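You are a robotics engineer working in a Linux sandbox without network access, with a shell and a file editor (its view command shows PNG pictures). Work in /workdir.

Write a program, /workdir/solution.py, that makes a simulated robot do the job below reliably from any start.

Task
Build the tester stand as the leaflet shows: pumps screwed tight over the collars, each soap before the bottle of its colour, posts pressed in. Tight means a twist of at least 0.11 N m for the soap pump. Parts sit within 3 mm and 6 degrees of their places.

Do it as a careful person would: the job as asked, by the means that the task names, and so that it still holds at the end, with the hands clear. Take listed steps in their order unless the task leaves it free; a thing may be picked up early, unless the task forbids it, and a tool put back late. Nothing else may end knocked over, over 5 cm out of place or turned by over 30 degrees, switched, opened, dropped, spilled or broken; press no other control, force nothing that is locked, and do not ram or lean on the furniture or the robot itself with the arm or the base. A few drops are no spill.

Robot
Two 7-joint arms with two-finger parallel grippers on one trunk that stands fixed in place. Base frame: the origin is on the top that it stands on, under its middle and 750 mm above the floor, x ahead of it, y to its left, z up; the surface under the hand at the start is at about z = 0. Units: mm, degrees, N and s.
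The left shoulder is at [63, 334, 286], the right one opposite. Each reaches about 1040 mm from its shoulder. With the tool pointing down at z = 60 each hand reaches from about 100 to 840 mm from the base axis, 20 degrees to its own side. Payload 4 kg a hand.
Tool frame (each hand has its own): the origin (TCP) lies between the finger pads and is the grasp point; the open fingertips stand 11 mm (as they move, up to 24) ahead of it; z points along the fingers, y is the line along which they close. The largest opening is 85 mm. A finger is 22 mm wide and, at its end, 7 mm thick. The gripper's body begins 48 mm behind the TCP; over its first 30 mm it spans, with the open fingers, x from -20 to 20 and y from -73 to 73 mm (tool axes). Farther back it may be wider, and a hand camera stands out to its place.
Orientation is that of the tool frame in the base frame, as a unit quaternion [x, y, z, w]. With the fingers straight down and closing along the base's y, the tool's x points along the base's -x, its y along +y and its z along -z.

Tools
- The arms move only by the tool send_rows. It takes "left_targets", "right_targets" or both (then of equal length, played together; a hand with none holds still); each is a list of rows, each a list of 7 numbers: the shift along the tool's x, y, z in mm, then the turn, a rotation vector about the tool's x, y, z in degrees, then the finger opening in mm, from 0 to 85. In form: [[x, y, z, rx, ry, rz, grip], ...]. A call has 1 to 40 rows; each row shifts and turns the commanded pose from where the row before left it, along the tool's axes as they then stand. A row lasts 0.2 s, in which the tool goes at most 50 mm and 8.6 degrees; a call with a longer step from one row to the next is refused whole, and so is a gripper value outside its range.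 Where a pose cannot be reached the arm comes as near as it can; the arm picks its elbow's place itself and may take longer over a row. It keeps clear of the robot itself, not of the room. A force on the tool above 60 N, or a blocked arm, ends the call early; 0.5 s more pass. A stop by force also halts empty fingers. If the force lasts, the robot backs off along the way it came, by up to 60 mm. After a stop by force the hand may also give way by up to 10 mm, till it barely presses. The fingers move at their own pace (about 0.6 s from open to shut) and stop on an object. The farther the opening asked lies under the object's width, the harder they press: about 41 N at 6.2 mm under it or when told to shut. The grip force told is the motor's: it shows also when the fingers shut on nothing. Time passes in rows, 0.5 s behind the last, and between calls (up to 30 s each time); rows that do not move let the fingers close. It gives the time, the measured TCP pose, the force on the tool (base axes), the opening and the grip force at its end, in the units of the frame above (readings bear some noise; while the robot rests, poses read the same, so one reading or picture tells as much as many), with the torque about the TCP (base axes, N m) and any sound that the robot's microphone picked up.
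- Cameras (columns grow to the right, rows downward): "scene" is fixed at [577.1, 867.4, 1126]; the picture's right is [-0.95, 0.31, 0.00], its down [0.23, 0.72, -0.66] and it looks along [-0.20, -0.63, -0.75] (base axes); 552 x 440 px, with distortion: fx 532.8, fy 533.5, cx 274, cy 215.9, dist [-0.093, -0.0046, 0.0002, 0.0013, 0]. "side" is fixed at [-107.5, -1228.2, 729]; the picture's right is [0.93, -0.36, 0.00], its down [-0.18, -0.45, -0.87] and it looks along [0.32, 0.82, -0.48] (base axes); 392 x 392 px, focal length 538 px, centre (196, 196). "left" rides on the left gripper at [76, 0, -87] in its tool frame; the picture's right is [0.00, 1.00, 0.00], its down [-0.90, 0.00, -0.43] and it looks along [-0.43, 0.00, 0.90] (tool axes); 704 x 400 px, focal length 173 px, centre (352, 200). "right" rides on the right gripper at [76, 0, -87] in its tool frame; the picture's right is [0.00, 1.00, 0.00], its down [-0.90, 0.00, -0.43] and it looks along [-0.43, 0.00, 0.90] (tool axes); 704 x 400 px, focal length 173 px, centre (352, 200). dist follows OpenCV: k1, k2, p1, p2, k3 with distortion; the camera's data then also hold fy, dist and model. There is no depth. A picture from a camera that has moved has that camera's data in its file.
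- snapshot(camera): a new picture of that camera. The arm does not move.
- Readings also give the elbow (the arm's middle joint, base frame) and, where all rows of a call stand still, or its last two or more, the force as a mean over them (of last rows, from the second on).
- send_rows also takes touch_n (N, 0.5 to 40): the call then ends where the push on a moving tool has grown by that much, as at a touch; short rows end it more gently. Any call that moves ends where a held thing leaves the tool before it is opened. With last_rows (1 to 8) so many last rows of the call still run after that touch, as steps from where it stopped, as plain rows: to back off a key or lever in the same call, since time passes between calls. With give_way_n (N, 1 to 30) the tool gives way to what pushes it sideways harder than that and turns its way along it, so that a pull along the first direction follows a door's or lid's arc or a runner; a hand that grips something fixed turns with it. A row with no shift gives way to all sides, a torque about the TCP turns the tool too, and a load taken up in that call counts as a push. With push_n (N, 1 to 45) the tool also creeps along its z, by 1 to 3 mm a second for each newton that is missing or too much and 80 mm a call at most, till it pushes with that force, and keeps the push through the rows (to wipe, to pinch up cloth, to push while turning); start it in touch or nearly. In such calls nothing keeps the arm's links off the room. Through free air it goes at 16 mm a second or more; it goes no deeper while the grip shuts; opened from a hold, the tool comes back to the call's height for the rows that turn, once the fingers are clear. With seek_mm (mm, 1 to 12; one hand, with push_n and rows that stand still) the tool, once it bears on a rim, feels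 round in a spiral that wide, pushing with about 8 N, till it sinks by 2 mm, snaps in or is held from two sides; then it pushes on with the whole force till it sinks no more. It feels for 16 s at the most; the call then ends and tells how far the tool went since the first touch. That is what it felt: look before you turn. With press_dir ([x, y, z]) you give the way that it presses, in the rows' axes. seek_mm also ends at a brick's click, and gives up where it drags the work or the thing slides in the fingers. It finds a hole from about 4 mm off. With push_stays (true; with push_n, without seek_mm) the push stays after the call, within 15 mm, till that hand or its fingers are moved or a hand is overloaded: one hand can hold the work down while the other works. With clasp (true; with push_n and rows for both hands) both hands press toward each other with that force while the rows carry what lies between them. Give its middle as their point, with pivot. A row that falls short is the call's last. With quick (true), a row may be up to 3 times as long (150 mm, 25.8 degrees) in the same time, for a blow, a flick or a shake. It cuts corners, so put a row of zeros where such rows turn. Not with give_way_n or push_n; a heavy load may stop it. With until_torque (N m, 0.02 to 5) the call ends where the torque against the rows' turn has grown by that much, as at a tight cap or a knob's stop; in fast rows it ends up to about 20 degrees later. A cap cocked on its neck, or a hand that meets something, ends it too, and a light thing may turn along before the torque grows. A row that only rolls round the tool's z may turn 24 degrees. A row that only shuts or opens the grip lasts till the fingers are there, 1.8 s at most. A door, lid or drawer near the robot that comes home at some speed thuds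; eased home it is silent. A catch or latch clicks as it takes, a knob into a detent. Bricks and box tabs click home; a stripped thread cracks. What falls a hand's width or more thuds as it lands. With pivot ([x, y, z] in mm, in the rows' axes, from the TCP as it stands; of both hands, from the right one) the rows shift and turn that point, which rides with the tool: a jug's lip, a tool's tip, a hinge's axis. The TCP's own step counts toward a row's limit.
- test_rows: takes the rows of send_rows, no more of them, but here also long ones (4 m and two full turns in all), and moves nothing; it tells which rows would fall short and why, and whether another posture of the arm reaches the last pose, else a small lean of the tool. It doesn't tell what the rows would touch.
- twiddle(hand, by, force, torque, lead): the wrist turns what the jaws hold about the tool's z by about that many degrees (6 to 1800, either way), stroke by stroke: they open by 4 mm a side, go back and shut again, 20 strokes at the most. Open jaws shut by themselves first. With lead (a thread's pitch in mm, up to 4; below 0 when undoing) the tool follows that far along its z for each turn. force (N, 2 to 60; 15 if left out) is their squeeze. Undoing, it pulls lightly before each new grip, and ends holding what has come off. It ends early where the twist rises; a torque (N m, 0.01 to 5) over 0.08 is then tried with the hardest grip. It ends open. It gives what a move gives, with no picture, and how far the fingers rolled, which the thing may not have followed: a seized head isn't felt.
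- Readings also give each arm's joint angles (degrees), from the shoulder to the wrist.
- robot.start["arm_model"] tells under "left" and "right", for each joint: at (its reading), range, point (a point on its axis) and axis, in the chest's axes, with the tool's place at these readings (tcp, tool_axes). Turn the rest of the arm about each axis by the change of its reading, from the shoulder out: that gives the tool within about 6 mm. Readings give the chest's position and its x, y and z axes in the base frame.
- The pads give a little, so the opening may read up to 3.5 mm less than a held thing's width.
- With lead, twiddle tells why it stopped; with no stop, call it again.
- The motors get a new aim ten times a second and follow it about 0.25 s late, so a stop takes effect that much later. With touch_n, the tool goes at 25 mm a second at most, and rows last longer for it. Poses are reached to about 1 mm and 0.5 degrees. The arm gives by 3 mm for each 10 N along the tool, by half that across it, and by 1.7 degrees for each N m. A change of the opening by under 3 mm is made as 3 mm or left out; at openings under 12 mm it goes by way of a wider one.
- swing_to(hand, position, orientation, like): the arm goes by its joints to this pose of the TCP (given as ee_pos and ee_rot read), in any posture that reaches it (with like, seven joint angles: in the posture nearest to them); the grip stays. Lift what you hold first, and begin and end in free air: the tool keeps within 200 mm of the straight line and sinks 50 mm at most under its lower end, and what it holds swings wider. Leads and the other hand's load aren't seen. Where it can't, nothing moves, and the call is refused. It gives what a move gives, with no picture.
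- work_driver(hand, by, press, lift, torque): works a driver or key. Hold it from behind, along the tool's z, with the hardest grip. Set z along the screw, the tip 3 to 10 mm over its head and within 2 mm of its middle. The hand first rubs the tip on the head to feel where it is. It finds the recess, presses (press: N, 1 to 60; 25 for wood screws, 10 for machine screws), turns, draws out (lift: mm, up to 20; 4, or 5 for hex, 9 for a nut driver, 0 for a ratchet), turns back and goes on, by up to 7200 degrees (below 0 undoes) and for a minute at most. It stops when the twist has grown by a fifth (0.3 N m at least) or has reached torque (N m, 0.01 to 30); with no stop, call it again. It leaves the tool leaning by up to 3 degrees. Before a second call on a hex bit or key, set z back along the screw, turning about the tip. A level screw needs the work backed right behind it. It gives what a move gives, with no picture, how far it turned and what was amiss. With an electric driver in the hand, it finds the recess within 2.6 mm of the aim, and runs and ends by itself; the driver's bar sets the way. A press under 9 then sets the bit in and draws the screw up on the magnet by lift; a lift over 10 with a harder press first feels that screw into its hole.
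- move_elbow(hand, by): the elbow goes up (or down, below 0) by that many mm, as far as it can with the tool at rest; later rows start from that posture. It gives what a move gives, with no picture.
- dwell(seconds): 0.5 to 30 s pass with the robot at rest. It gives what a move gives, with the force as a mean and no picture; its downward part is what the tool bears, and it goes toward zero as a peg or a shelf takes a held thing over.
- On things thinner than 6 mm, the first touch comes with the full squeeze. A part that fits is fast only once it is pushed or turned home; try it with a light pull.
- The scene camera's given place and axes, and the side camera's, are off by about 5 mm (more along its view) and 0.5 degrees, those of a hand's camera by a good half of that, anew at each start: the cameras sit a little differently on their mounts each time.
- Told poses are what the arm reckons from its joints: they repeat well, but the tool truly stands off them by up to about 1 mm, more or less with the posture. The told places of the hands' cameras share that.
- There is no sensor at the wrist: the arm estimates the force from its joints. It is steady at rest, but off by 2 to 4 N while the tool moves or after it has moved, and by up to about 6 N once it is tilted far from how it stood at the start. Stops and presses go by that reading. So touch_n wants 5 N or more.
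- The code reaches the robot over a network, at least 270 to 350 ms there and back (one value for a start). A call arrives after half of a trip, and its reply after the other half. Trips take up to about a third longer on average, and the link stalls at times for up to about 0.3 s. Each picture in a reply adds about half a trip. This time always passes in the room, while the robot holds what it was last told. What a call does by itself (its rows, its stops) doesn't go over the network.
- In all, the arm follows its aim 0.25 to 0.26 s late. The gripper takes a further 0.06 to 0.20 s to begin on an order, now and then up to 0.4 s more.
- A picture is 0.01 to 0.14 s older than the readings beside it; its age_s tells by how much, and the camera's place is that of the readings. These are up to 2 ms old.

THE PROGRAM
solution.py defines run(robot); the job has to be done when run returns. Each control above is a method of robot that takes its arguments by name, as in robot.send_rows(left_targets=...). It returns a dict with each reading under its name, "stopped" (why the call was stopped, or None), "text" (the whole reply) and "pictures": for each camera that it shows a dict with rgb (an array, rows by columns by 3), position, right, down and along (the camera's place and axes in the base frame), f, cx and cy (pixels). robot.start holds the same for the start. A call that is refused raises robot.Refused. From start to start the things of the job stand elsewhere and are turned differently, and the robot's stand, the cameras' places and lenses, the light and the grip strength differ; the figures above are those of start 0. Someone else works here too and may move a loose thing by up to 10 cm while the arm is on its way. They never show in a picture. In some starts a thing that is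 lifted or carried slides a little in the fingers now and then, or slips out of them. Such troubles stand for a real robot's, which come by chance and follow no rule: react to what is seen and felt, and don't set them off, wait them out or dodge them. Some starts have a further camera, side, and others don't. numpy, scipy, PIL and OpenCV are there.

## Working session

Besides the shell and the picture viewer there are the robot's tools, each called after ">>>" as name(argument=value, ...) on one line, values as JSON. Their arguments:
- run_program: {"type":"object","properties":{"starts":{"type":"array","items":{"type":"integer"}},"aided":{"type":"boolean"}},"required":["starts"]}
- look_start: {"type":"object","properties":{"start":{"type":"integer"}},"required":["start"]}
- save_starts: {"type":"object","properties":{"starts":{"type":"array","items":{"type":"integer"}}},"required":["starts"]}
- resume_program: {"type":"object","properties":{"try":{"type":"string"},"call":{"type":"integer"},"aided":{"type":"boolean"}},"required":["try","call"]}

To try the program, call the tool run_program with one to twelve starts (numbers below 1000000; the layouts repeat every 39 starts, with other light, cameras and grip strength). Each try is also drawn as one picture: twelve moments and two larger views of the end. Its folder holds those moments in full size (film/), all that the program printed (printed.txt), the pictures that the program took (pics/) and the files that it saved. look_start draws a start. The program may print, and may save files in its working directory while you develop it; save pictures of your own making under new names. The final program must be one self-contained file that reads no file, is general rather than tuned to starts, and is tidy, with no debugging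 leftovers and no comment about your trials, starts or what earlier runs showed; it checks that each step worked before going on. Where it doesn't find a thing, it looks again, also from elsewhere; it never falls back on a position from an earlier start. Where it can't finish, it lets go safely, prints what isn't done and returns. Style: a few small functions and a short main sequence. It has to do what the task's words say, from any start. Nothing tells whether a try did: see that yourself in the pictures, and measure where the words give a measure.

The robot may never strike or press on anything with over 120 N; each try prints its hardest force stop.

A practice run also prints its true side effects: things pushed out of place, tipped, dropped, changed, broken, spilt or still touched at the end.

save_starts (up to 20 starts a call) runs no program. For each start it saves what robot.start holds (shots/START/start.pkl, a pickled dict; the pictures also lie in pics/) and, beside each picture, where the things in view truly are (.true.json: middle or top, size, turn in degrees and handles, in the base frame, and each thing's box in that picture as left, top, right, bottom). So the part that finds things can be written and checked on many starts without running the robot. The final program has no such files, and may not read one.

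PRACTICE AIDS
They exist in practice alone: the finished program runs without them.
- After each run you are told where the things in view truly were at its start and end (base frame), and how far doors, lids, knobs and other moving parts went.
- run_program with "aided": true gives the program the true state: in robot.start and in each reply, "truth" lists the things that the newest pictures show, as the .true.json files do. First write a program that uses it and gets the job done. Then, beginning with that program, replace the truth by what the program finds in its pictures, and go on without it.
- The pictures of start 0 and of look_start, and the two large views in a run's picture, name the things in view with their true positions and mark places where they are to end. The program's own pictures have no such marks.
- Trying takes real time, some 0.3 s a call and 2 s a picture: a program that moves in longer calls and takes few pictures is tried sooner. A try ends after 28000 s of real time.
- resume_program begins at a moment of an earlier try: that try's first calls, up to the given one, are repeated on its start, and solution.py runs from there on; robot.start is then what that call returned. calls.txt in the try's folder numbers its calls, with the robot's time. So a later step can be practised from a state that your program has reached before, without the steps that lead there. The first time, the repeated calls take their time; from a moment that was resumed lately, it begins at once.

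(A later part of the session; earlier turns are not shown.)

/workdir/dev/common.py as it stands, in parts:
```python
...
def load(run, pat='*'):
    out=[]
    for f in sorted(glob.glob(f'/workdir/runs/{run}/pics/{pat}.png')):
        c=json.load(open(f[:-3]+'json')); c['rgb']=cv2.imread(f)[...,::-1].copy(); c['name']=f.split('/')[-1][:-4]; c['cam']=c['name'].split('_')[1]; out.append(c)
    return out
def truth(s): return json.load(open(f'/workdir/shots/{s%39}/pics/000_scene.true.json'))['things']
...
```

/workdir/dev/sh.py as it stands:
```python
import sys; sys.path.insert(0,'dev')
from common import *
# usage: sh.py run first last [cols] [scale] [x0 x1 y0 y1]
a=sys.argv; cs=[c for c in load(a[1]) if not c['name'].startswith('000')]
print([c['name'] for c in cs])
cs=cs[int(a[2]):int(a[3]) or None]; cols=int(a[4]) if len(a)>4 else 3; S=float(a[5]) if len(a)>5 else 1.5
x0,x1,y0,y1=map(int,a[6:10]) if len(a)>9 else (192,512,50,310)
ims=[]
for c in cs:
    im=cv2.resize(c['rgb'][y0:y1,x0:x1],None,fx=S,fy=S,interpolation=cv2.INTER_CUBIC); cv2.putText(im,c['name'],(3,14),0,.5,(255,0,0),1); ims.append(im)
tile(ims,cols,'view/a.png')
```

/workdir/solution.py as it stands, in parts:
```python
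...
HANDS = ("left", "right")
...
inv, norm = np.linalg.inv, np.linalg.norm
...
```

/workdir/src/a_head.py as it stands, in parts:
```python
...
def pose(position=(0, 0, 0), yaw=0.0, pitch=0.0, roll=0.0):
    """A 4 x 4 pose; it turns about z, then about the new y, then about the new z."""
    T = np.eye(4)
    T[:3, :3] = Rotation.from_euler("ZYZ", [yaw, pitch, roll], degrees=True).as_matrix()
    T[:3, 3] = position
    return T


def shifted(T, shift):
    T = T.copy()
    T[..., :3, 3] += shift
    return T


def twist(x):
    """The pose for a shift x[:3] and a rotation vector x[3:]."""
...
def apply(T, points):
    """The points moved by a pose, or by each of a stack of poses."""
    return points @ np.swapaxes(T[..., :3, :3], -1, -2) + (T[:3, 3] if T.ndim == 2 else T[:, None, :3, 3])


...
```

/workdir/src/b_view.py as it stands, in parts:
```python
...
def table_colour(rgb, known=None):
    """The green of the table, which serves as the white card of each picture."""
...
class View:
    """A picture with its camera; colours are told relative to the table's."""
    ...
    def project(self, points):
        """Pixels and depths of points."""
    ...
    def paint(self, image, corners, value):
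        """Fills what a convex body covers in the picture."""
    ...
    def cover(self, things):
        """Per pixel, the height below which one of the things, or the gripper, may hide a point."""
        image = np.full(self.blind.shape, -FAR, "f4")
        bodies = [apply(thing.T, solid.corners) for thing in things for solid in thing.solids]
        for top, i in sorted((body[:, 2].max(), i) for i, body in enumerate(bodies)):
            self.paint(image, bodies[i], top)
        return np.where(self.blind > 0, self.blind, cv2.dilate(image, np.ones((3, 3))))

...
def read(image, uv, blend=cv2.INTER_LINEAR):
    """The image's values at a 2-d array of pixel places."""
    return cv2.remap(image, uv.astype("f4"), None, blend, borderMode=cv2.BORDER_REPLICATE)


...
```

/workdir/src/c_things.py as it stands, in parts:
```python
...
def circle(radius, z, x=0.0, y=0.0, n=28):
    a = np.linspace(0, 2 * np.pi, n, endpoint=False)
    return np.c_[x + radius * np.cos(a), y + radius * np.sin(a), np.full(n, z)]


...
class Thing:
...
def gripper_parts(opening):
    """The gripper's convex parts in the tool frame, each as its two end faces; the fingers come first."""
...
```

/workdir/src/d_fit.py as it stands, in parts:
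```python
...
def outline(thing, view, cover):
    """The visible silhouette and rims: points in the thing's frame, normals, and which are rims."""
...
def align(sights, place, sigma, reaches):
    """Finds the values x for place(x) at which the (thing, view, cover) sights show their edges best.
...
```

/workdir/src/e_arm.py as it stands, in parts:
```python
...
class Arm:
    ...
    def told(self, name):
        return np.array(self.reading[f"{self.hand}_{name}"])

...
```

```bash
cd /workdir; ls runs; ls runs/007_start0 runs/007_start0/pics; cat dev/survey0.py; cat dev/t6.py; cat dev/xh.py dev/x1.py
```

```text
003_start0
004_start0
005_start4
006_start2
006_start4
007_start0
007_start1
007_start10
007_start11
007_start14
007_start18
007_start20
007_start22
007_start3
007_start37
007_start4
007_start6
008_start0
009_start0
010_start0
011_start0
012_start0
013_start0
014_start0
015_start0
016_start0
017_start0
018_start0
019_start0
runs/007_start0:
calls.txt
film
film.png
pics
printed.txt
solution.py

runs/007_start0/pics:
000_left.json
000_left.png
000_right.json
000_right.png
000_scene.json
000_scene.png
000_side.json
000_side.png
011_right.json
011_right.png
013_right.json
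013_right.png
016_right.json
016_right.png
018_right.json
018_right.png
021_right.json
021_right.png
025_left.json
025_left.png
027_left.json
027_left.png
030_left.json
030_left.png
032_left.json
032_left.png
035_left.json
035_left.png

SH={'left':np.array([60,330,285.8]),'right':np.array([60,-330,285.8])}
def ik(hand,T):
    S=SH[hand]; W=T[:3,3]-309.3*T[:3,2]; d=W-S; D=norm(d); L1,L2=420.8,314.3
    az=heading(d); q4=np.degrees(np.arccos(np.clip((D*D-L1*L1-L2*L2)/(2*L1*L2),-1,1)))
    q2=np.degrees(np.arccos(d[2]/D)-np.arccos(np.clip((L1*L1+D*D-L2*L2)/(2*L1*D),-1,1)))
    R=pose(yaw=az,pitch=q2+q4)[:3,:3].T@T[:3,:3]@pose(yaw=180)[:3,:3]
    a5,q6,a7=Rotation.from_matrix(R).as_euler('ZYZ',degrees=True)
    s=1 if hand=='left' else -1
    return [-s*az,q2,0,q4,s*a5,q6,s*a7]
def cur(r,h):
    T=np.eye(4); T[:3,:3]=Rotation.from_quat(r[h+'_ee_rot']).as_matrix(); T[:3,3]=r[h+'_ee_pos']; return T
def rows(Ts):
    out=[]
    for A,B in zip(Ts,Ts[1:]):
        D=inv(A)@B; out.append([*map(float,D[:3,3]),*map(float,Rotation.from_matrix(D[:3,:3]).as_rotvec(degrees=True)),85.])
    return out
def polar(h,az,r,z,pitch=0):
    return pose(SH[h]*[1,1,0],az)@pose([r,0,z],0,180+pitch,180)
def run(robot):
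    vs=[View(c,table_colour(c['rgb'])) for c in robot.start['pictures'].values()]
    TB=find_table(vs); r=robot.start
    spots={'left':[],'right':[]}
    for u,v in [(130,180),(130,480),(370,480),(370,180),(610,180),(610,480),(850,480),(850,180),(1090,180),(1090,480)]:
        p=apply(TB,np.array([-v,u,0.])); d={h:norm((p-SH[h])[:2]) for h in HANDS}
        h=min(HANDS,key=lambda h:abs(d[h]-480))
        spots[h].append((heading(p-SH[h]),np.clip(d[h]-76,200,600)))
    st={}
    for h in HANDS:
        T=cur(r,h); d=T[:3,3]-SH[h]; 
        r=robot.send_rows(**{h+'_targets':rows([shifted(T,UP*(335-T[2,3])*k/3) for k in range(4)])})
    for h in HANDS:
        T=cur(r,h); d=T[:3,3]-SH[h]; st[h]=np.array([heading(d),min(norm(d[:2]),400)])
        G=polar(h,*st[h],335); q=ik(h,G)
        try:
            r=robot.swing_to(hand=h,position=G[:3,3].tolist(),orientation=Rotation.from_matrix(G[:3,:3]).as_quat().tolist(),like=[float(x) for x in q])
        except robot.Refused as e: print('refused',e); return
    def go(h,b):
        nonlocal r
        a=st[h]; b=np.array(b); n=int(max(abs(b[0]-a[0])/8,np.hypot(np.radians(b[0]-a[0])*max(a[1],b[1]),b[1]-a[1])/40))+1
        R=rows([cur(r,h)]+[polar(h,*(a+(b-a)*k/n),335) for k in range(1,n+1)])+[[0,0,0,0,0,0,85]]
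        for i in range(0,len(R),40): r=robot.send_rows(**{h+'_targets':R[i:i+40]})
        st[h]=b
        if r['stopped'] or 'short' in r['text']: print(r['stopped'],r['text'].split('time_s')[0])
    w=heading(TB[:,0])
    park={'left':(w+70,260),'right':(w-70,260) if norm(apply(inv(TB),SH['right'])[0])>400 else (w-95,260)}
    go('left',park['left'])
    for h in ('right','left'):
        for sp in sorted(spots[h],reverse=(h=='right')):
            go(h,sp); robot.snapshot(camera=h)
        if h=='right': go(h,park[h])
exec(open('/workdir/dev/lib.py').read())
ims=[]
for run in ('007_start0','007_start1','007_start3','007_start10','007_start14','007_start22','007_start18','007_start20','007_start37','007_start11','007_start6'):
  s=int(run.split('start')[1]); tb=[t for t in truth(s) if 'base' in t['name']][0]
  C=[c for c in load(run) if c['cam'] in HANDS and not c['name'].startswith('000')]
  for h in HANDS:
    cs=[c for c in C if c['cam']==h]; vs=[hv(c) for c in cs]
    v=View({**cs[0],'rgb':np.max([c['rgb'] for c in cs],0)},np.median([u.table for u in vs],0))
    w=85.2; t=fingertip(w)
    pads=Thing('pads',vs[0].tool,'dark',[Solid(t-37,t,11,3.7,y=k*(w/2+3.7)) for k in(1,-1)])
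    def place(x): v.T=v.told@twist(x)
    cov=v.blind-FAR*(v.blind==0)
    q=align([(pads,v,cov)],place,[4,4,5,.05,.05,.05],(14,10,6,3,2,2))
    D=inv(v.told)@v.T; 
    for u in vs: u.T=u.told@D
    b=Thing('base',pose([*tb['centre'][:2],0],tb['yaw']),'wood'); covs={u:u.cover([]) for u in vs if norm(u.T[:3,3]-b.centre)<560}
    qb=refine(b,covs,[5,5,5,0,0,2])
    print(run,h,round(q,2),D[:3,3],'base',len(covs),round(qb,2),b.T[:3,3]-[*tb['centre'][:2],0],round(heading(b.T[:,0])-tb['yaw'],1))
    if len(ims)<4:
        im=show(v,[pads],S=4,crop=0,cover=cov,gamma=.6); ims.append(im[860:1300,950:1850])
tile(ims,2,'view/a.png')
c=cs[0]; d=pickle.load(open('shots/0/start.pkl','rb'))
for h in HANDS:
    c=d['pictures'][h]; T=pose(d[h+'_ee_pos']); T[:3,:3]=Rotation.from_quat(d[h+'_ee_rot']).as_matrix(); M=inv(T)@View(c,np.zeros(3)).told; print(np.degrees(np.arctan2(-M[0,2],M[2,2])),c['age_s'] if 'age_s' in c else c.keys())

np.set_printoptions(precision=1,suppress=True,linewidth=170)
def tip(w): return 24.3-57.15*(1-np.cos(np.arcsin((w/2-5)/57.15)))
def say(a,tag,text=False):
    r=a.reading
    print(tag,'t',r['time_s'],'stop',r['stopped'],'pos',a.told('ee_pos'),'F',a.told('wrist_force'),'M',np.round(a.told('wrist_torque'),2).tolist(),'w',a.told('width'),a.told('grip_force'),'q',np.round(a.told('joint angles')).astype(int), 'snd' if 'sound' in r else '', r.get('sound',''))
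    if text: print('   >>',' | '.join(l for l in r['text'].splitlines() if not l.startswith(('left_','right_','time_s','chest')))[:600])
def over(a,B,z=260):
    A=a.T.copy(); A[2,3]=max(z,A[2,3]); a.move(A); C=B.copy(); C[2,3]=z
    a.follow(a.arc(a.T,C)); 
    if norm(a.measured[:3,3]-C[:3,3])>3: say(a,'SHORT',True)
    a.move(B)
def snap(a): a.robot.snapshot(camera=a.hand)
def at(T,z): T=T.copy(); T[2,3]=z; return T
BASE=pose([327.4,-116.6,0],83.95)
def onbase(x,y,z): return apply(BASE,np.array([x,y,z],float))

def best(a,Ts):
    e=a.ease(np.array(Ts)); print('ease',round(e.max()),'of',e.argmax()); return Ts[e.argmax()]
def run(robot):
    L,R=Arm(robot,'left'),Arm(robot,'right')
    def pp(R,tag,G,P,w,z0,z1,top=150):
        R.opening=w; over(R,at(G,G[2,3]+50),top); snap(R); R.move(G,touch_n=8); print(R.grip(0)); say(R,tag+' grip'); snap(R)
        R.move(at(G,top),step=20); R.T=R.measured; snap(R)
        over(R,at(P,z0),top); snap(R)
        R.move(at(P,z1),step=2,touch_n=6); R.reading['stopped']=bool(R.reading['stopped']); say(R,tag+' touch'); snap(R)
        R.follow([R.T]*5,push_n=10); say(R,tag+' push')
        R.grip(w); R.move(at(P,P[2,3]+60)); snap(R); R.T=R.measured
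    pp(L,'dish',tool([154,-68,tip(56)+8],-90),tool(onbase(-106,-62.6,60),-6),70,70,30)
    over(L,L.from_polar(30,330,335,0,0,0),335)
    pp(R,'soap',tool([284,-424,tip(39)+13],0),tool(onbase(-106,-62.6,70),-6),50,80,40)
    pp(R,'holder',tool([421,-459,tip(40)+42],90),tool(onbase(112,19,130),84),54,120,60,200)
    over(R,tool([350,-230,300],90,-50),300)
    for yaw,w in ((0,85),(-90,85),(0,30)):
        L.opening=w; over(L,tool([350,30,230],yaw),300); snap(R); robot.snapshot(camera='side'); print(L.told('ee_pos'),L.told('ee_rot').round(4).tolist(),L.told('width'))
    over(L,L.from_polar(30,330,335,0,0,0),335)
    over(R,tool([280,-100,250],160,-40),300); snap(R)
    print(R.reading['text'])
```

View /workdir/start0/pics/000_scene.png

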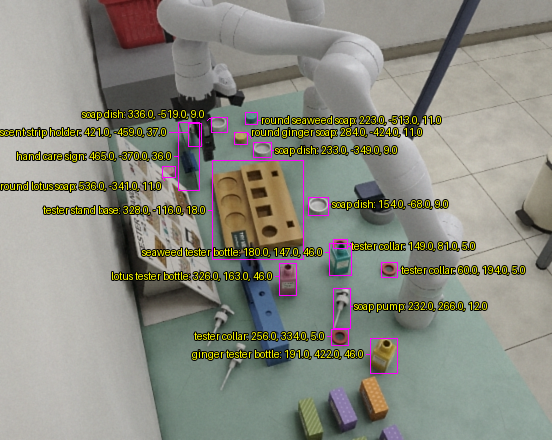

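```bash
cd /workdir; python3 dev/sh.py 007_start0 0 10 2 1.2 0 704 0 400
```

```text
['011_right', '013_right', '016_right', '018_right', '021_right', '025_left', '027_left', '030_left', '032_left', '035_left']
```

View /workdir/view/a.png

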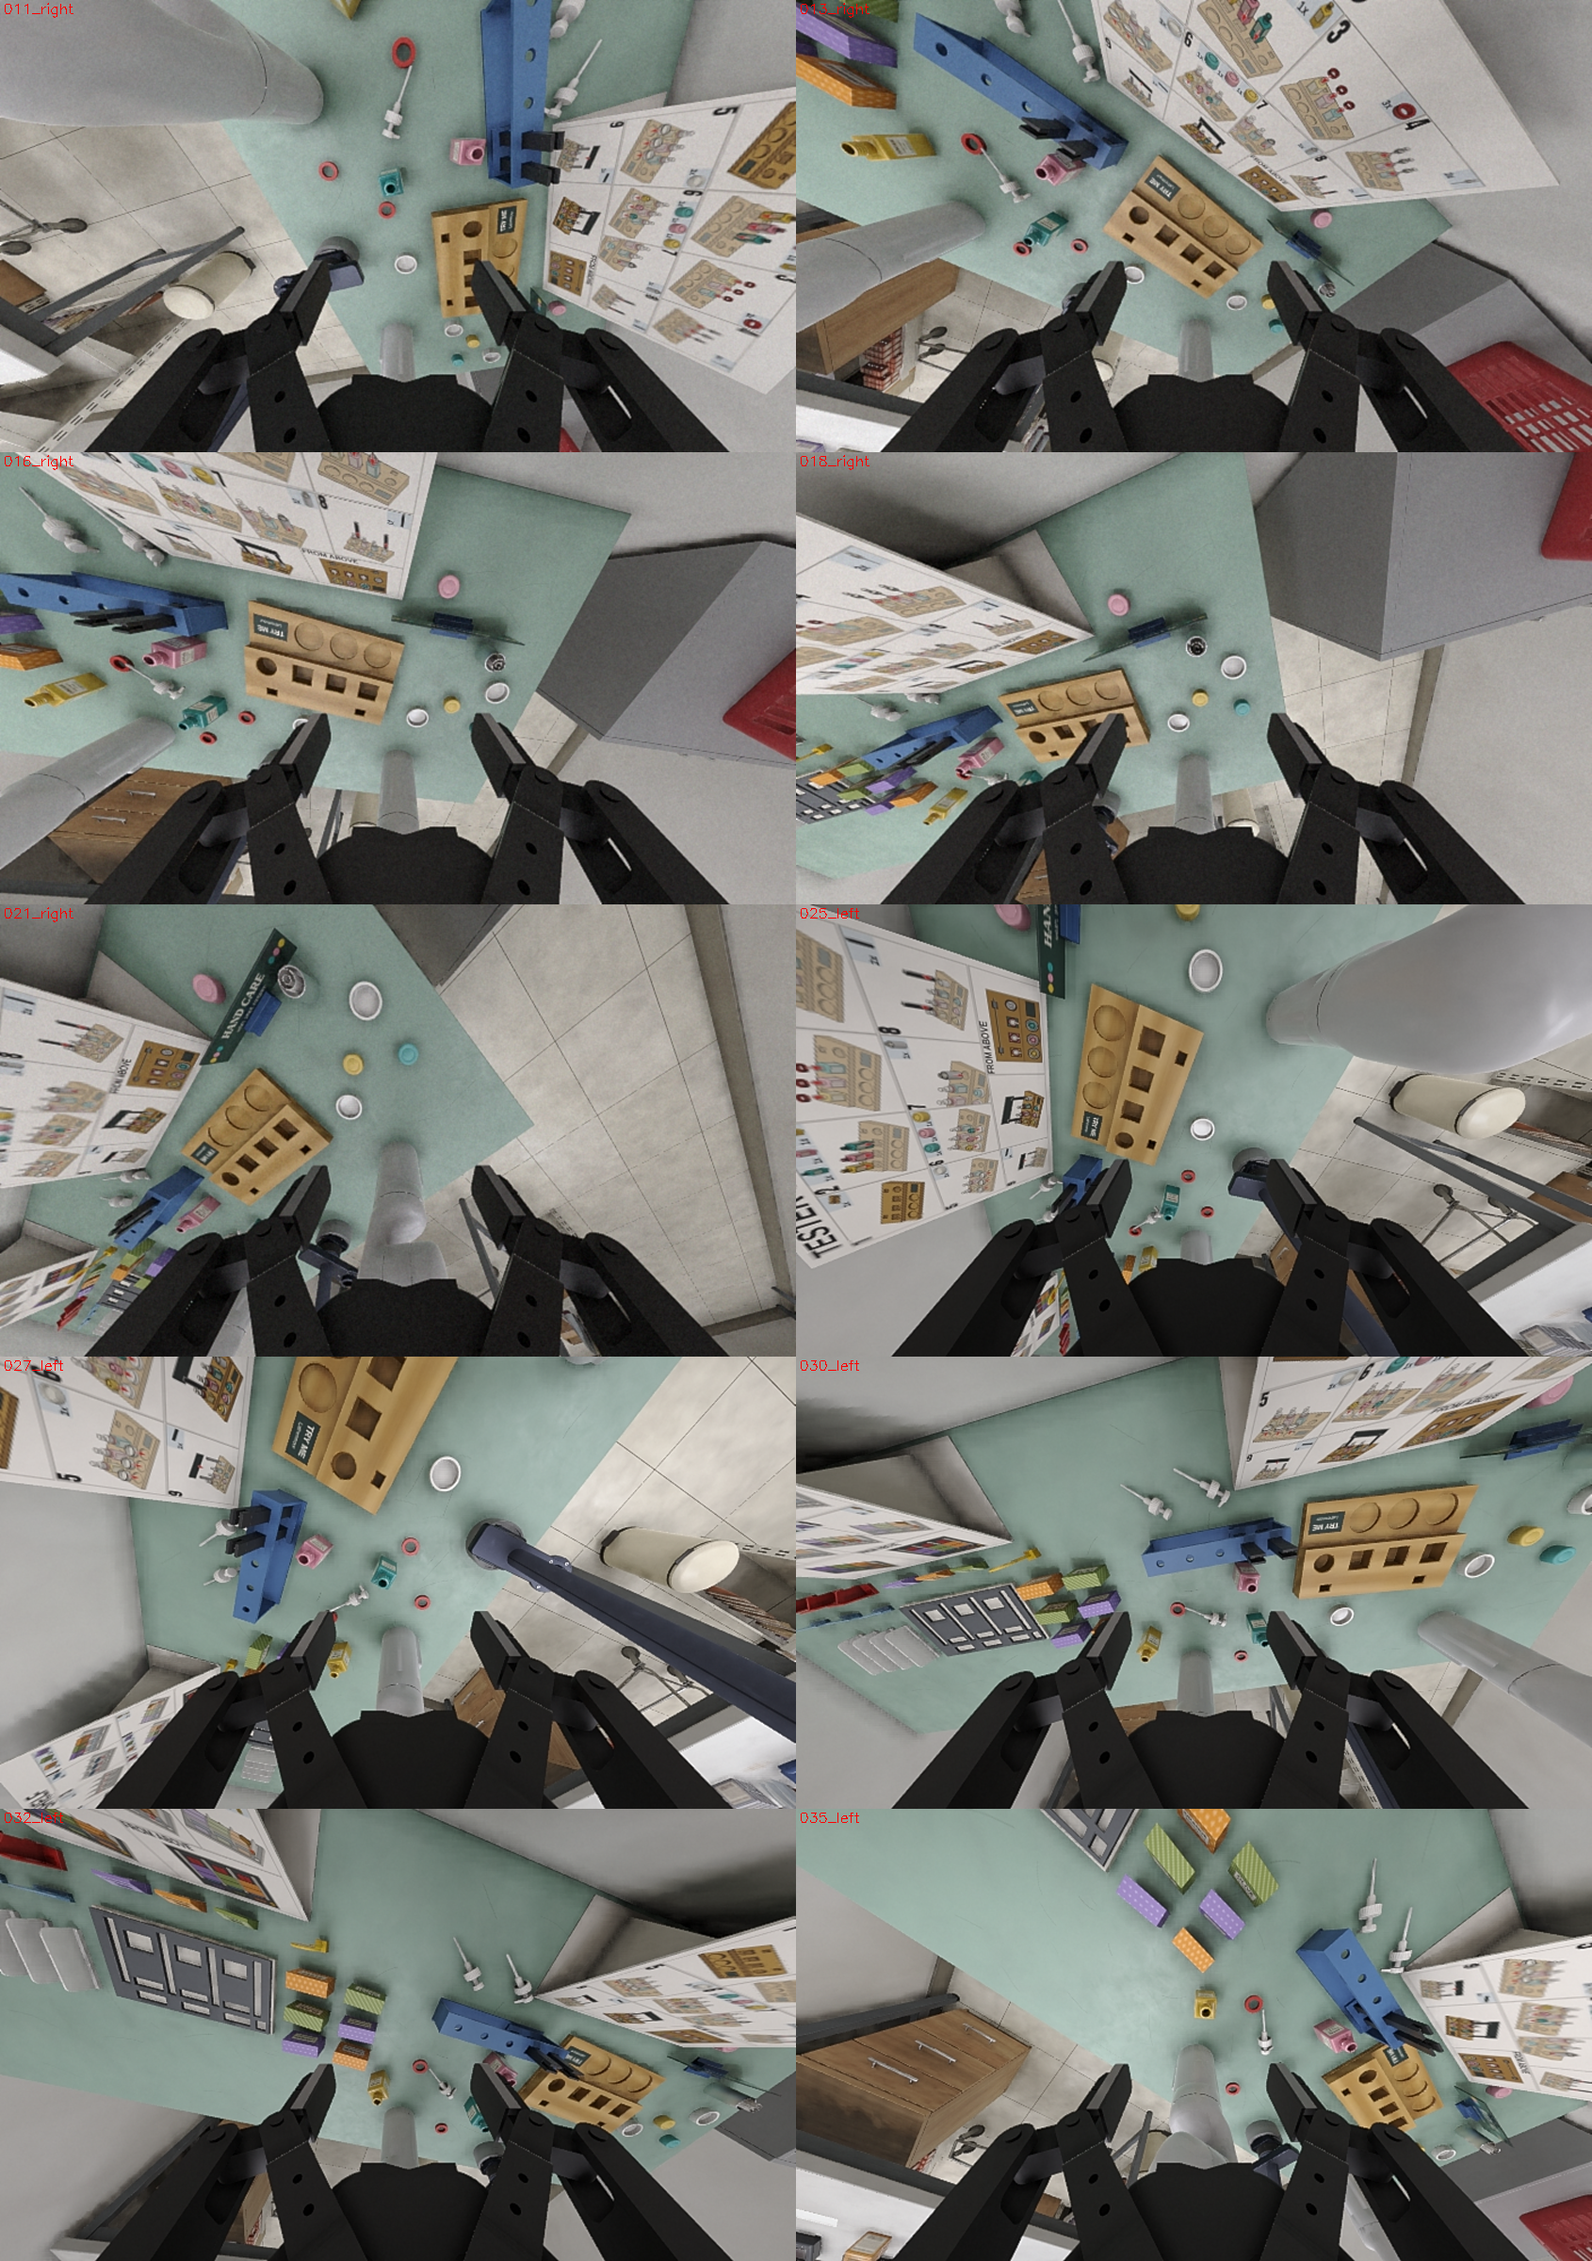

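```bash
cd /workdir; python3 -c "
import pickle;d=pickle.load(open('dev/cal0.pkl','rb'));print(d)
import json
for t in json.load(open('shots/0/pics/000_scene.true.json'))['things']: print({k:v for k,v in t.items() if k!='box'})
d=pickle.load(open('shots/0/start.pkl','rb'));print(d.keys()); print({k:v for k,v in d['pictures']['left'].items() if k!='rgb'})
"; for r in 004 008 009 010 011 013 016 017 018 019; do echo $r $(ls runs/${r}_start0/pics | grep png | grep -v ^000 | sed 's/.png//' | tr '\n' ' '); done; head -c 600 runs/017_start0/calls.txt
```

```text
{'4:038l': array([[ 1.11914359e-04,  9.61142939e-01,  2.75878613e-01,
         3.29907577e+02],
       [ 9.99998527e-01, -1.11440815e-03,  3.35329123e-03,
        -1.19436047e+02],
       [ 3.52862604e-03,  2.75871865e-01, -9.61138405e-01,
         2.60835137e+02],
       [ 0.00000000e+00,  0.00000000e+00,  0.00000000e+00,
         1.00000000e+00]]), '4:041l': array([[ 1.41629151e-03,  9.62068771e-01,  2.72788074e-01,
         3.30507437e+02],
       [ 1.00000492e+00, -4.45577911e-04, -3.94072174e-03,
        -4.31259748e+01],
       [-3.67875751e-03,  2.72799143e-01, -9.62072214e-01,
         2.00060873e+02],
       [ 0.00000000e+00,  0.00000000e+00,  0.00000000e+00,
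         1.00000000e+00]]), '4:045l': array([[ 9.21528268e-03,  9.61841985e-01,  2.73491142e-01,
         3.29379688e+02],
       [ 9.99976735e-01, -9.99700346e-03,  1.46940540e-03,
        -1.93434189e+02],
       [ 4.12288993e-03,  2.73477030e-01, -9.61860632e-01,
         2.00833874e+02],
       [ 0.00000000e+00,  0.00000000e+00,  0.00000000e+00,
         1.00000000e+00]]), '4:050l': array([[ 1.60935672e-03,  9.60621157e-01,  2.77774770e-01,
         3.99199783e+02],
       [ 9.99996025e-01, -2.30586129e-03,  2.44201017e-03,
         1.55965106e+02],
       [ 3.03320316e-03,  2.77768352e-01, -9.60620821e-01,
         3.00736298e+02],
       [ 0.00000000e+00,  0.00000000e+00,  0.00000000e+00,
         1.00000000e+00]]), '4:053l': array([[ 5.14266144e-04,  9.61656971e-01,  2.74283657e-01,
         4.08308437e+02],
       [ 1.00000593e+00,  2.43069322e-04, -2.73417130e-03,
         2.96972425e+02],
       [-2.67515244e-03,  2.74292709e-01, -9.61657441e-01,
         2.60856995e+02],
       [ 0.00000000e+00,  0.00000000e+00,  0.00000000e+00,
         1.00000000e+00]]), '4:057l': array([[ 5.24541726e-04,  9.63729508e-01,  2.66602871e-01,
         5.11119156e+02],
       [ 1.00000260e+00, -4.78592475e-04, -4.40878220e-04,
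         1.86969216e+02],
       [-2.93720630e-04,  2.66605730e-01, -9.63728462e-01,
         2.49850973e+02],
       [ 0.00000000e+00,  0.00000000e+00,  0.00000000e+00,
         1.00000000e+00]]), '4:061l': array([[ 8.98454458e-03,  9.55337171e-01,  2.95230602e-01,
         2.88949983e+02],
       [ 9.99715376e-01, -1.64476034e-03, -2.51531739e-02,
         2.52504089e+02],
       [-2.36248297e-02,  2.95385696e-01, -9.55072085e-01,
         2.00921741e+02],
       [ 0.00000000e+00,  0.00000000e+00,  0.00000000e+00,
         1.00000000e+00]]), '4:064l': array([[ 7.00822369e-03,  9.60398697e-01,  2.78676295e-01,
         3.18679997e+02],
       [ 9.99987647e-01, -6.66320349e-03, -2.09930007e-03,
         1.57470986e+02],
       [-1.64660105e-04,  2.78673764e-01, -9.60314389e-01,
         2.30546932e+02],
       [ 0.00000000e+00,  0.00000000e+00,  0.00000000e+00,
         1.00000000e+00]]), '4:069r': array([[-1.76679896e-03,  9.62235232e-01,  2.72080495e-01,
         4.38958823e+02],
       [ 9.99998596e-01,  6.84339199e-04,  3.74029454e-03,
        -3.73496937e+02],
       [ 3.39935566e-03,  2.72079173e-01, -9.62230460e-01,
         2.13809503e+02],
       [ 0.00000000e+00,  0.00000000e+00,  0.00000000e+00,
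         1.00000000e+00]]), '4:073r': array([[-1.26357910e-03,  9.63048867e-01,  2.69285004e-01,
         3.28538617e+02],
       [ 1.00000610e+00,  2.21980791e-03, -3.25200691e-03,
        -4.03042321e+02],
       [-3.80303884e-03,  2.69291193e-01, -9.63050632e-01,
         1.94334072e+02],
       [ 0.00000000e+00,  0.00000000e+00,  0.00000000e+00,
         1.00000000e+00]]), '4:077r': array([[-1.76482809e-03,  9.62743844e-01,  2.70383053e-01,
         3.99447497e+02],
       [ 9.99998261e-01,  6.82311261e-04,  4.14028926e-03,
        -4.63894535e+02],
       [ 3.79790927e-03,  2.70381290e-01, -9.62738741e-01,
         2.13209016e+02],
       [ 0.00000000e+00,  0.00000000e+00,  0.00000000e+00,
         1.00000000e+00]]), '8:003l': array([[ 3.61709757e-03,  9.81219903e-01,  1.92666600e-01,
         4.14411843e+02],
       [ 9.99999379e-01, -2.73980824e-03, -4.56239407e-03,
         1.14874691e+02],
       [-3.97393852e-03,  1.92676805e-01, -9.81229039e-01,
         3.30580948e+02],
       [ 0.00000000e+00,  0.00000000e+00,  0.00000000e+00,
         1.00000000e+00]]), '8:007l': array([[-2.61998020e-03,  9.99926947e-01,  1.35309098e-02,
         4.09281366e+02],
       [ 1.00000642e+00,  2.65805513e-03,  6.28901236e-03,
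         1.14460230e+02],
       [ 6.17422381e-03,  1.35182977e-02, -9.99913094e-01,
         2.70955525e+02],
       [ 0.00000000e+00,  0.00000000e+00,  0.00000000e+00,
         1.00000000e+00]]), '8:012l': array([[ 2.13802156e-03,  8.14561382e-01,  5.80010891e-01,
         2.48968922e+02],
       [ 1.00000601e+00,  5.15683494e-05, -3.63601794e-03,
         1.14973648e+02],
       [-2.97769381e-03,  5.80020406e-01, -8.14567218e-01,
         2.50483516e+02],
       [ 0.00000000e+00,  0.00000000e+00,  0.00000000e+00,
         1.00000000e+00]]), '8:018l': array([[ 9.99993281e-01, -2.92281150e-03,  4.23626904e-03,
         4.11762591e+02],
       [ 1.73612419e-04, -8.11223161e-01, -5.84678077e-01,
         2.81329870e+02],
       [ 5.13222613e-03,  5.84668083e-01, -8.11217845e-01,
         2.41151503e+02],
       [ 0.00000000e+00,  0.00000000e+00,  0.00000000e+00,
         1.00000000e+00]]), '8:023l': array([[ 1.00001279e+00,  1.88166698e-03, -6.81889292e-03,
         2.27578169e+02],
       [ 4.83677047e-04, -9.81122976e-01, -1.93462999e-01,
         2.67575190e+02],
       [-7.07199405e-03,  1.93482906e-01, -9.81023482e-01,
         1.51691369e+02],
       [ 0.00000000e+00,  0.00000000e+00,  0.00000000e+00,
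         1.00000000e+00]]), '8:027l': array([[ 1.00001154e+00,  8.04358164e-04, -9.22916348e-03,
         2.30781391e+02],
       [-2.06260105e-03, -9.50611876e-01, -3.10382114e-01,
         2.96847538e+02],
       [-9.08873589e-03,  3.10406875e-01, -9.50620548e-01,
         1.46067106e+02],
       [ 0.00000000e+00,  0.00000000e+00,  0.00000000e+00,
         1.00000000e+00]]), '8:032l': array([[ 9.99996502e-01, -3.35864500e-03, -2.56814414e-03,
         3.23471901e+02],
       [-4.11999789e-03, -8.09387590e-01, -5.87263727e-01,
         2.90348326e+02],
       [-1.62234526e-04,  5.87264701e-01, -8.09396784e-01,
         1.71267402e+02],
       [ 0.00000000e+00,  0.00000000e+00,  0.00000000e+00,
         1.00000000e+00]]), '8:037l': array([[ 1.00000828e+00,  1.72130228e-03, -4.20122502e-04,
         3.28269368e+02],
       [ 1.58461256e-03, -9.61870888e-01, -2.73384242e-01,
        -5.94168961e+01],
       [-9.77350207e-04,  2.73390238e-01, -9.61864836e-01,
         2.60551372e+02],
       [ 0.00000000e+00,  0.00000000e+00,  0.00000000e+00,
         1.00000000e+00]]), '8:040l': array([[ 9.99991566e-01, -4.87366561e-03, -9.82367301e-04,
         3.26969599e+02],
       [-4.90370019e-03, -9.94006685e-01, -1.08984326e-01,
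        -1.14323705e+02],
       [-4.82419951e-04,  1.08984428e-01, -9.94016741e-01,
         2.00978942e+02],
       [ 0.00000000e+00,  0.00000000e+00,  0.00000000e+00,
         1.00000000e+00]]), '8:046r': array([[-5.68561433e-03,  8.14474979e-01,  5.80232163e-01,
         3.31451617e+02],
       [ 1.00000398e+00,  4.98833720e-03,  2.96210937e-03,
        -4.43611352e+02],
       [-4.84204906e-04,  5.80238318e-01, -8.14469440e-01,
         1.73210036e+02],
       [ 0.00000000e+00,  0.00000000e+00,  0.00000000e+00,
         1.00000000e+00]]), '8:050r': array([[ 2.82477499e-03,  8.98684635e-01,  4.38664345e-01,
         2.29185700e+02],
       [ 9.99995031e-01, -4.00596485e-03,  1.81648705e-03,
        -4.03197840e+02],
       [ 3.42992998e-03,  4.38659158e-01, -8.98685061e-01,
         1.22613234e+02],
       [ 0.00000000e+00,  0.00000000e+00,  0.00000000e+00,
         1.00000000e+00]]), '8:053r': array([[ 2.03599815e-03,  9.02627543e-01,  4.30383566e-01,
         2.17629715e+02],
       [ 1.00000164e+00, -1.08521752e-03, -2.26875362e-03,
        -3.81028940e+02],
       [-1.57590448e-03,  4.30384546e-01, -9.02631253e-01,
         1.20724421e+02],
       [ 0.00000000e+00,  0.00000000e+00,  0.00000000e+00,
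         1.00000000e+00]]), '8:062r': array([[-3.23250534e-03, -9.01413056e-01, -4.32978444e-01,
         5.89855844e+02],
       [-9.99994953e-01,  4.30443986e-03, -1.51496978e-03,
        -3.66701030e+02],
       [ 3.22593825e-03,  4.32973143e-01, -9.01414095e-01,
         1.84510405e+02],
       [ 0.00000000e+00,  0.00000000e+00,  0.00000000e+00,
         1.00000000e+00]]), '8:066r': array([[ 2.98084768e-03, -9.81034906e-01, -1.93573754e-01,
         4.26850080e+02],
       [-1.00000177e+00, -2.59090443e-03, -2.44994614e-03,
        -4.55691010e+02],
       [ 1.92863632e-03,  1.93575564e-01, -9.81129941e-01,
         1.92578607e+02],
       [ 0.00000000e+00,  0.00000000e+00,  0.00000000e+00,
         1.00000000e+00]]), '8:070r': array([[-2.73569569e-03, -9.62841424e-01, -2.69887307e-01,
         3.80270175e+02],
       [-1.00000069e+00,  2.18368176e-03,  2.57432749e-03,
        -1.13571718e+02],
       [-1.80255007e-03,  2.69887969e-01, -9.62845930e-01,
         2.54727511e+02],
       [ 0.00000000e+00,  0.00000000e+00,  0.00000000e+00,
         1.00000000e+00]]), '7:011r': array([[ 9.62925824e-01, -2.44684131e-01, -1.13436254e-01,
         2.12275488e+02],
       [-2.69598091e-01, -8.64059812e-01, -4.25211855e-01,
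         2.28574981e+02],
       [ 6.03098683e-03,  4.40152726e-01, -8.97975303e-01,
         4.12905738e+02],
       [ 0.00000000e+00,  0.00000000e+00,  0.00000000e+00,
         1.00000000e+00]]), '7:013r': array([[ 5.68986380e-01, -7.39106578e-01, -3.60375797e-01,
         5.17582312e+02],
       [-8.22364756e-01, -5.14370812e-01, -2.43399128e-01,
        -8.54825571e+00],
       [-5.47272283e-03,  4.34878133e-01, -9.00511704e-01,
         4.14839492e+02],
       [ 0.00000000e+00,  0.00000000e+00,  0.00000000e+00,
         1.00000000e+00]]), '7:016r': array([[ 1.76775570e-01, -8.87952475e-01, -4.24659464e-01,
         5.20995998e+02],
       [-9.84208249e-01, -1.57817458e-01, -7.99247276e-02,
        -2.45254785e+02],
       [ 3.92536894e-03,  4.32074919e-01, -9.01918070e-01,
         4.16307168e+02],
       [ 0.00000000e+00,  0.00000000e+00,  0.00000000e+00,
         1.00000000e+00]]), '7:018r': array([[-3.22689857e-01, -8.49945649e-01, -4.16484609e-01,
         5.24666170e+02],
       [-9.46487509e-01,  2.94168067e-01,  1.32901142e-01,
        -4.85623722e+02],
       [ 9.62875510e-03,  4.37055902e-01, -8.99388012e-01,
         4.15592704e+02],
       [ 0.00000000e+00,  0.00000000e+00,  0.00000000e+00,
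         1.00000000e+00]]), '7:021r': array([[-6.98649939e-01, -6.43759600e-01, -3.12152495e-01,
         2.59034496e+02],
       [-7.15561926e-01,  6.28647692e-01,  3.04792403e-01,
        -5.21493750e+02],
       [-7.17523304e-05,  4.36368112e-01, -8.99699620e-01,
         4.16123607e+02],
       [ 0.00000000e+00,  0.00000000e+00,  0.00000000e+00,
         1.00000000e+00]]), '7:025l': array([[-9.63239796e-01, -2.37948175e-01, -1.24589330e-01,
         2.28654934e+02],
       [-2.68527649e-01,  8.66260143e-01,  4.21311827e-01,
        -2.50979321e+02],
       [ 7.61149734e-03,  4.39276214e-01, -8.98291536e-01,
         4.24649545e+02],
       [ 0.00000000e+00,  0.00000000e+00,  0.00000000e+00,
         1.00000000e+00]]), '7:027l': array([[-9.06165423e-01, -3.79213657e-01, -1.86986762e-01,
         2.23332072e+02],
       [-4.22736475e-01,  8.17135019e-01,  3.91744780e-01,
        -1.00139766e+01],
       [ 4.19980477e-03,  4.34109790e-01, -9.00942652e-01,
         4.22364428e+02],
       [ 0.00000000e+00,  0.00000000e+00,  0.00000000e+00,
         1.00000000e+00]]), '7:030l': array([[-2.10894154e-01, -8.76719432e-01, -4.32229146e-01,
         5.20138446e+02],
       [-9.77573776e-01,  1.89052306e-01,  9.34386865e-02,
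         2.34143055e+02],
       [-2.81655521e-04,  4.42283317e-01, -8.96868345e-01,
         4.23574945e+02],
       [ 0.00000000e+00,  0.00000000e+00,  0.00000000e+00,
         1.00000000e+00]]), '7:032l': array([[ 2.92939947e-01, -8.60464154e-01, -4.16940759e-01,
         5.16490069e+02],
       [-9.56201078e-01, -2.62821974e-01, -1.29419503e-01,
         4.73635163e+02],
       [ 1.80521546e-03,  4.36504569e-01, -8.99721597e-01,
         4.22871183e+02],
       [ 0.00000000e+00,  0.00000000e+00,  0.00000000e+00,
         1.00000000e+00]]), '7:035l': array([[ 6.62878414e-01, -6.70805269e-01, -3.32702480e-01,
         2.65222065e+02],
       [-7.48658351e-01, -5.95548296e-01, -2.91127514e-01,
         5.16115183e+02],
       [-2.88209646e-03,  4.42091001e-01, -8.96971890e-01,
         4.22683993e+02],
       [ 0.00000000e+00,  0.00000000e+00,  0.00000000e+00,
         1.00000000e+00]])}
{'name': 'tester stand base', 'centre': [328.0, -116.0, 18.0], 'size': [310.0, 204.0, 36.0], 'yaw': 84.0, 'tilt': 0, 'foot_top_z': [0.0, 36.0]}
{'name': 'ginger tester bottle', 'centre': [191.0, 422.0, 46.0], 'size': [40.0, 40.0, 92.0], 'yaw': 128.0, 'tilt': 0, 'foot_top_z': [0.0, 92.0]}
{'name': 'tester collar', 'centre': [256.0, 334.0, 5.0], 'size': [38.0, 38.0, 10.0], 'yaw': -77.0, 'tilt': 0, 'foot_top_z': [0.0, 10.0]}
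{'name': 'soap dish', 'centre': [154.0, -68.0, 9.0], 'size': [56.0, 56.0, 18.0], 'yaw': -102.0, 'tilt': 0, 'foot_top_z': [0.0, 18.0]}
{'name': 'round ginger soap', 'centre': [284.0, -424.0, 11.0], 'size': [39.0, 39.0, 22.0], 'yaw': 176.0, 'tilt': 0, 'foot_top_z': [0.0, 22.0]}
{'name': 'lotus tester bottle', 'centre': [326.0, 163.0, 46.0], 'size': [40.0, 40.0, 92.0], 'yaw': -105.0, 'tilt': 0, 'foot_top_z': [0.0, 92.0]}
{'name': 'tester collar', 'centre': [149.0, 81.0, 5.0], 'size': [38.0, 38.0, 10.0], 'yaw': 65.0, 'tilt': 0, 'foot_top_z': [0.0, 10.0]}
{'name': 'soap dish', 'centre': [336.0, -519.0, 9.0], 'size': [56.0, 56.0, 18.0], 'yaw': -158.0, 'tilt': 0, 'foot_top_z': [0.0, 18.0]}
{'name': 'round lotus soap', 'centre': [536.0, -341.0, 11.0], 'size': [39.0, 39.0, 22.0], 'yaw': -17.0, 'tilt': 0, 'foot_top_z': [0.0, 22.0]}
{'name': 'seaweed tester bottle', 'centre': [180.0, 147.0, 46.0], 'size': [40.0, 40.0, 92.0], 'yaw': 87.0, 'tilt': 0, 'foot_top_z': [0.0, 92.0]}
{'name': 'tester collar', 'centre': [60.0, 194.0, 5.0], 'size': [38.0, 38.0, 10.0], 'yaw': 10.0, 'tilt': 0, 'foot_top_z': [0.0, 10.0]}
{'name': 'soap dish', 'centre': [233.0, -349.0, 9.0], 'size': [56.0, 56.0, 18.0], 'yaw': -27.0, 'tilt': 0, 'foot_top_z': [0.0, 18.0]}
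{'name': 'round seaweed soap', 'centre': [223.0, -513.0, 11.0], 'size': [39.0, 39.0, 22.0], 'yaw': -66.0, 'tilt': 0, 'foot_top_z': [0.0, 22.0]}
{'name': 'scent strip holder', 'centre': [421.0, -459.0, 37.0], 'size': [40.0, 40.0, 74.0], 'yaw': 32.0, 'tilt': 0, 'foot_top_z': [0.0, 74.0]}
{'name': 'hand care sign', 'centre': [465.0, -370.0, 36.0], 'size': [250.0, 3.0, 62.0], 'yaw': -90.0, 'tilt': 0, 'foot_top_z': [5.0, 67.0]}
{'name': 'soap pump', 'centre': [232.0, 266.0, 12.0], 'size': [29.0, 38.0, 112.0], 'yaw': -37.0, 'tilt': 90, 'foot_top_z': [-10.0, 34.0]}
dict_keys(['stopped', 'text', 'time_s', 'left_ee_pos', 'left_ee_rot', 'left_wrist_force', 'left_wrist_torque', 'left_width', 'left_grip_force', 'left_joint angles', 'left_elbow', 'right_ee_pos', 'right_ee_rot', 'right_wrist_force', 'right_wrist_torque', 'right_width', 'right_grip_force', 'right_joint angles', 'right_elbow', 'chest position', 'chest axes', 'pictures', 'arm_model'])
{'position': array([383.2, -19.5, 455.9]), 'right': array([ 5.e-04,  1.e+00, -8.e-04]), 'down': array([ 9.034e-01, -2.000e-04,  4.288e-01]), 'along': array([ 0.4288, -0.001 , -0.9034]), 'f': 173.0, 'cx': 352.0, 'cy': 200.0, 'age_s': 0.044}
004 004_left 008_left 011_left 015_left 019_left 022_left 026_left 029_left 033_left 038_left 041_left 045_left 050_left 053_left 057_left 061_left 064_left 069_right 073_right 077_right
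008 003_left 007_left 012_left 018_left 023_left 027_left 032_left 037_left 040_left 046_right 050_right 053_right 062_right 066_right 070_right 073_right 076_right 078_right 080_right
009 010_left 014_left 016_left 021_left 024_left 027_left 033_left 036_left 039_left 044_left 047_left 050_left 056_left 060_left 062_left 068_left
010 028_left 034_left 038_left 040_left 045_left 048_left 051_left 061_right 065_right 067_right 073_right
011 074_right 076_right 079_right 081_right 083_right 090_right
013 093_right 098_right 101_right 114_right 121_right
016 093_right 105_right 107_right 115_right 121_right 124_right 130_right 132_right 139_right
017 011_left 015_left 017_left 022_left 027_right 033_left 040_left 045_left 050_left 054_left 056_left 061_left 065_left 072_left 077_left
018 078_left 087_right 090_right 092_right 097_right 099_right 104_right 109_right 112_right 114_right 119_right 122_right 126_right 131_right 134_right 137_right 141_right 143_right 148_right 152_right 156_right 158_right 162_right 165_right 169_right 173_right 178_right
019 011_left 015_left 017_left 022_left 025_left 030_left 039_right 043_right 045_right 050_right 053_right 058_right 063_right 067_right 069_right 074_right 076_right 081_right 090_right 091_side 096_right 097_side 102_right 103_side 111_right
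1 1.1 s send_rows
2 9.5 s swing_to
3 12.0 s send_rows
4 19.8 s swing_to
5 21.3 s send_rows
6 23.8 s send_rows
7 25.2 s send_rows
8 25.6 s snapshot
9 28.9 s send_rows
10 30.9 s send_rows
11 31.3 s snapshot
12 33.6 s send_rows
13 34.0 s snapshot
14 35.4 s send_rows
15 39.5 s send_rows
16 41.8 s send_rows
17 42.1 s snapshot
18 43.4 s send_rows
19 50.5 s send_rows
20 52.1 s send_rows
21 52.5 s snapshot
22 54.7 s send_rows
23 61.7 s send_rows
24 68.4 s send_rows
25 68.8 s snapshot
26 71.0 s send_rows
27 73.1 s send_rows
28 75.2 s send_rows
29 77.3 s send_rows
30 79.3 s send_rows
31 79.8 s snapshot
```

```bash
cd /workdir; cat > dev/lib.py <<'EOF'
import sys,pickle,time; sys.path.insert(0,'/workdir/dev')
from common import *
for f in sorted(glob.glob('/workdir/src/*.py')): exec(compile(open(f).read(),f,'exec'))
np.set_printoptions(precision=2,suppress=True,linewidth=170)
def mounts(s):
    d=pickle.load(open(f'/workdir/shots/{s%39}/start.pkl','rb')); M={}
    for h in HANDS:
        T=pose(d[h+'_ee_pos']); T[:3,:3]=Rotation.from_quat(d[h+'_ee_rot']).as_matrix(); M[h]=inv(T)@View(d['pictures'][h],np.zeros(3)).told
    return M
def hv(c,w=85,known=np.array([.13,.06,5.]),D=np.eye(4),M=mounts(0)):
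    v=View(c,table_colour(c['rgb'],known)); v.tool=v.told@inv(M[c['cam']]); v.cam=c['cam']; v.name=c['name']; v.opening=w
    v.T=v.told@D
    m=np.zeros(v.blind.shape,'u1')
    for p in gripper_parts(w)[:-2]: v.paint(m,apply(v.tool,p.reshape(-1,3)),1)
    v.grip=m; v.edge=v.blind.copy(); v.blind[cv2.dilate(m,np.ones((5,5)))>0]=FAR
    return v
def show(v,things,S=4,crop=300,others=(),cover=None,centre=None,gamma=1):
    im=cv2.resize(v.rgb,None,fx=S,fy=S,interpolation=cv2.INTER_CUBIC); allp=[]
    if gamma!=1: im=(255*(im/255.)**gamma).astype('u1')
    for t in things:
        P,N,rim=outline(t,v,v.cover([o for o in others if o is not t]) if cover is None else cover)
        uv=v.project(apply(t.T,P))[0]; allp+=list(uv)
        for p in uv: cv2.circle(im,tuple(np.int32((p+.5)*S*8-4)),7,(255,0,255) if t.colour not in('pink','red') else (0,0,255),-1,shift=3)
    if crop:
        c=((np.min(allp,0)+np.max(allp,0))/2 if allp else v.project(things[0].centre)[0])*S if centre is None else np.array(centre)*S
        h=crop//2; x,y=int(np.clip(c[0],h,im.shape[1]-h)),int(np.clip(c[1],h,im.shape[0]-h)); im=im[y-h:y+h,x-h:x+h].copy()
    cv2.putText(im,getattr(v,'name',''),(2,12),0,.45,(255,0,0),1)
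    return im
EOF
cat > dev/t7.py <<'EOF'
exec(open('/workdir/dev/lib.py').read())
print({s:[mounts(s)[h][:3,3].round(1).tolist() for h in HANDS] for s in (0,1,2)})
C=[c for c in load('007_start0')+load('008_start0')+[c for c in load('004_start0') if c['name']>'037'] if c['cam'] in HANDS and not c['name'].startswith('000') and c['name'] not in('076_right','078_right','080_right','073_right')]
vs=[hv(c) for c in C]
b=Thing('base',pose([327.4,-116.6,0],83.95),'wood')
tr=truth(0); col={'ginger':'yellow','lotus':'pink','seaweed':'teal'}
th=[b]
for t in tr:
    n=t['name'].split()
    if n[-1]=='collar': th.append(Thing('collar',pose([*t['centre'][:2],0]),'red'))
    if n[-1]=='dish': th.append(Thing('dish',pose([*t['centre'][:2],0]),'white'))
    if n[0]=='round': th.append(Thing('soap',pose([*t['centre'][:2],0]),col[n[1]]))
    if n[-1]=='bottle': th.append(Thing('bottle',pose([*t['centre'][:2],0],t['yaw']),col[n[0]]))
T0=[t.T for t in th]
D={}
def place(x):
    for i,h in enumerate(HANDS): D[h]=twist(x[6*i:6*i+6])
    for v in vs: v.T=v.told@D[v.cam]
    for i,t in enumerate(th): t.T=T0[i]@pose([x[12+3*i],x[13+3*i],0],x[14+3*i])
sights=[(t,v,v.cover([o for o in th if o is not t])) for t in th for v in vs if norm(v.T[:3,3]-t.centre)<(520 if t is b else 330)]
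print(len(sights))
q=align(sights,place,[4,4,6,.5,.5,.5]*2+[3,3,2]*len(th),(6,4,3,2,2))
print(q)
for h in HANDS: print(h,D[h][:3,3],Rotation.from_matrix(D[h][:3,:3]).as_rotvec(degrees=True))
print(np.array([t.T[:2,3]-T[:2,3] for t,T in zip(th,T0)]).T)
pickle.dump((D,[(t.kind,t.T,t.colour) for t in th]),open('dev/D0.pkl','wb'))
# per view residual shift
for v in vs:
    s=[x for x in sights if x[1] is v]; T=v.T.copy(); X={}
    def pl(x): v.T=shifted(T,x); X[0]=x
    q=align(s,pl,[3,3,3],(3,2,2)); print(v.name,len(s),round(q,2),X[0],end=' | '); v.T=T
EOF
time python3 dev/t7.py
```

```text
{0: [[75.7, -0.1, -86.5], [76.7, -0.5, -87.1]], 1: [[75.9, -0.4, -86.1], [77.0, 0.2, -86.6]], 2: [[75.9, -0.3, -86.3], [77.0, -0.2, -87.1]]}
116
0.8719391773175118
left [-3.61  0.56 -1.04] [-0.47  0.08  0.17]
right [-2.   -1.42  5.03] [-0.17 -0.06  0.04]
[[ 0.15 -0.86 -0.29 -1.15 -0.37 -0.26  0.42 -0.59 -0.72 -0.   -0.08 -0.72 -0.72]
 [ 0.17  0.25  0.06  0.08 -0.46 -0.09 -0.3  -1.09 -0.26 -0.65  0.31 -0.67 -1.3 ]]
011_right 0 0.0 [0. 0. 0.] | 013_right 1 0.92 [ 0.68  0.03 -0.4 ] | 016_right 1 0.93 [ 0.43 -0.26 -0.23] | 018_right 0 0.0 [0. 0. 0.] | 021_right 0 0.0 [0. 0. 0.] | 025_left 1 1.0 [ 0.96 -0.57 -0.07] | 027_left 1 0.97 [ 0.5  -0.22  2.07] | 030_left 0 0.0 [0. 0. 0.] | 032_left 0 0.0 [0. 0. 0.] | 035_left 0 0.0 [0. 0. 0.] | 003_left 2 0.91 [0.13 0.36 0.24] | 007_left 3 0.92 [ 0.26  0.08 -0.42] | 012_left 7 0.94 [0.1  0.09 0.18] | 018_left 4 0.71 [-0.24  0.07 -0.22] | 023_left 7 0.97 [-0.15  0.1  -0.06] | 027_left 7 0.97 [-0.19 -0.26 -0.09] | 032_left 7 0.81 [-0.19 -0.08 -0.23] | 037_left 3 0.94 [ 0.13  0.25 -0.2 ] | 040_left 4 0.91 [-0.03 -0.29  0.04] | 046_right 6 0.8 [-0.2  -0.68 -1.14] | 050_right 5 0.73 [-0.01 -0.06 -0.13] | 053_right 5 0.76 [-0.03 -0.   -0.01] | 062_right 2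 0.75 [ 0.18 -0.39  1.1 ] | 066_right 6 0.81 [ 0.05 -0.31  0.26] | 070_right 1 0.98 [-0.16 -0.12  0.41] | 038_left 2 0.95 [ 0.1  -0.08  0.34] | 041_left 5 0.92 [-0.26  0.15  0.06] | 045_left 5 0.95 [-0.14  0.03 -0.21] | 050_left 2 0.92 [-0.05  0.2   0.12] | 053_left 4 0.77 [ 0.16  0.46 -0.15] | 057_left 2 0.87 [0.71 1.03 2.06] | 061_left 7 0.83 [0.08 0.06 0.1 ] | 064_left 5 0.86 [-0.03 -0.08  0.22] | 069_right 5 0.74 [ 0.16  0.2  -0.03] | 077_right 6 0.68 [ 0.22 -0.08  0.44] | 
real	0m6.509s
user	0m6.030s
sys	0m1.069s
```

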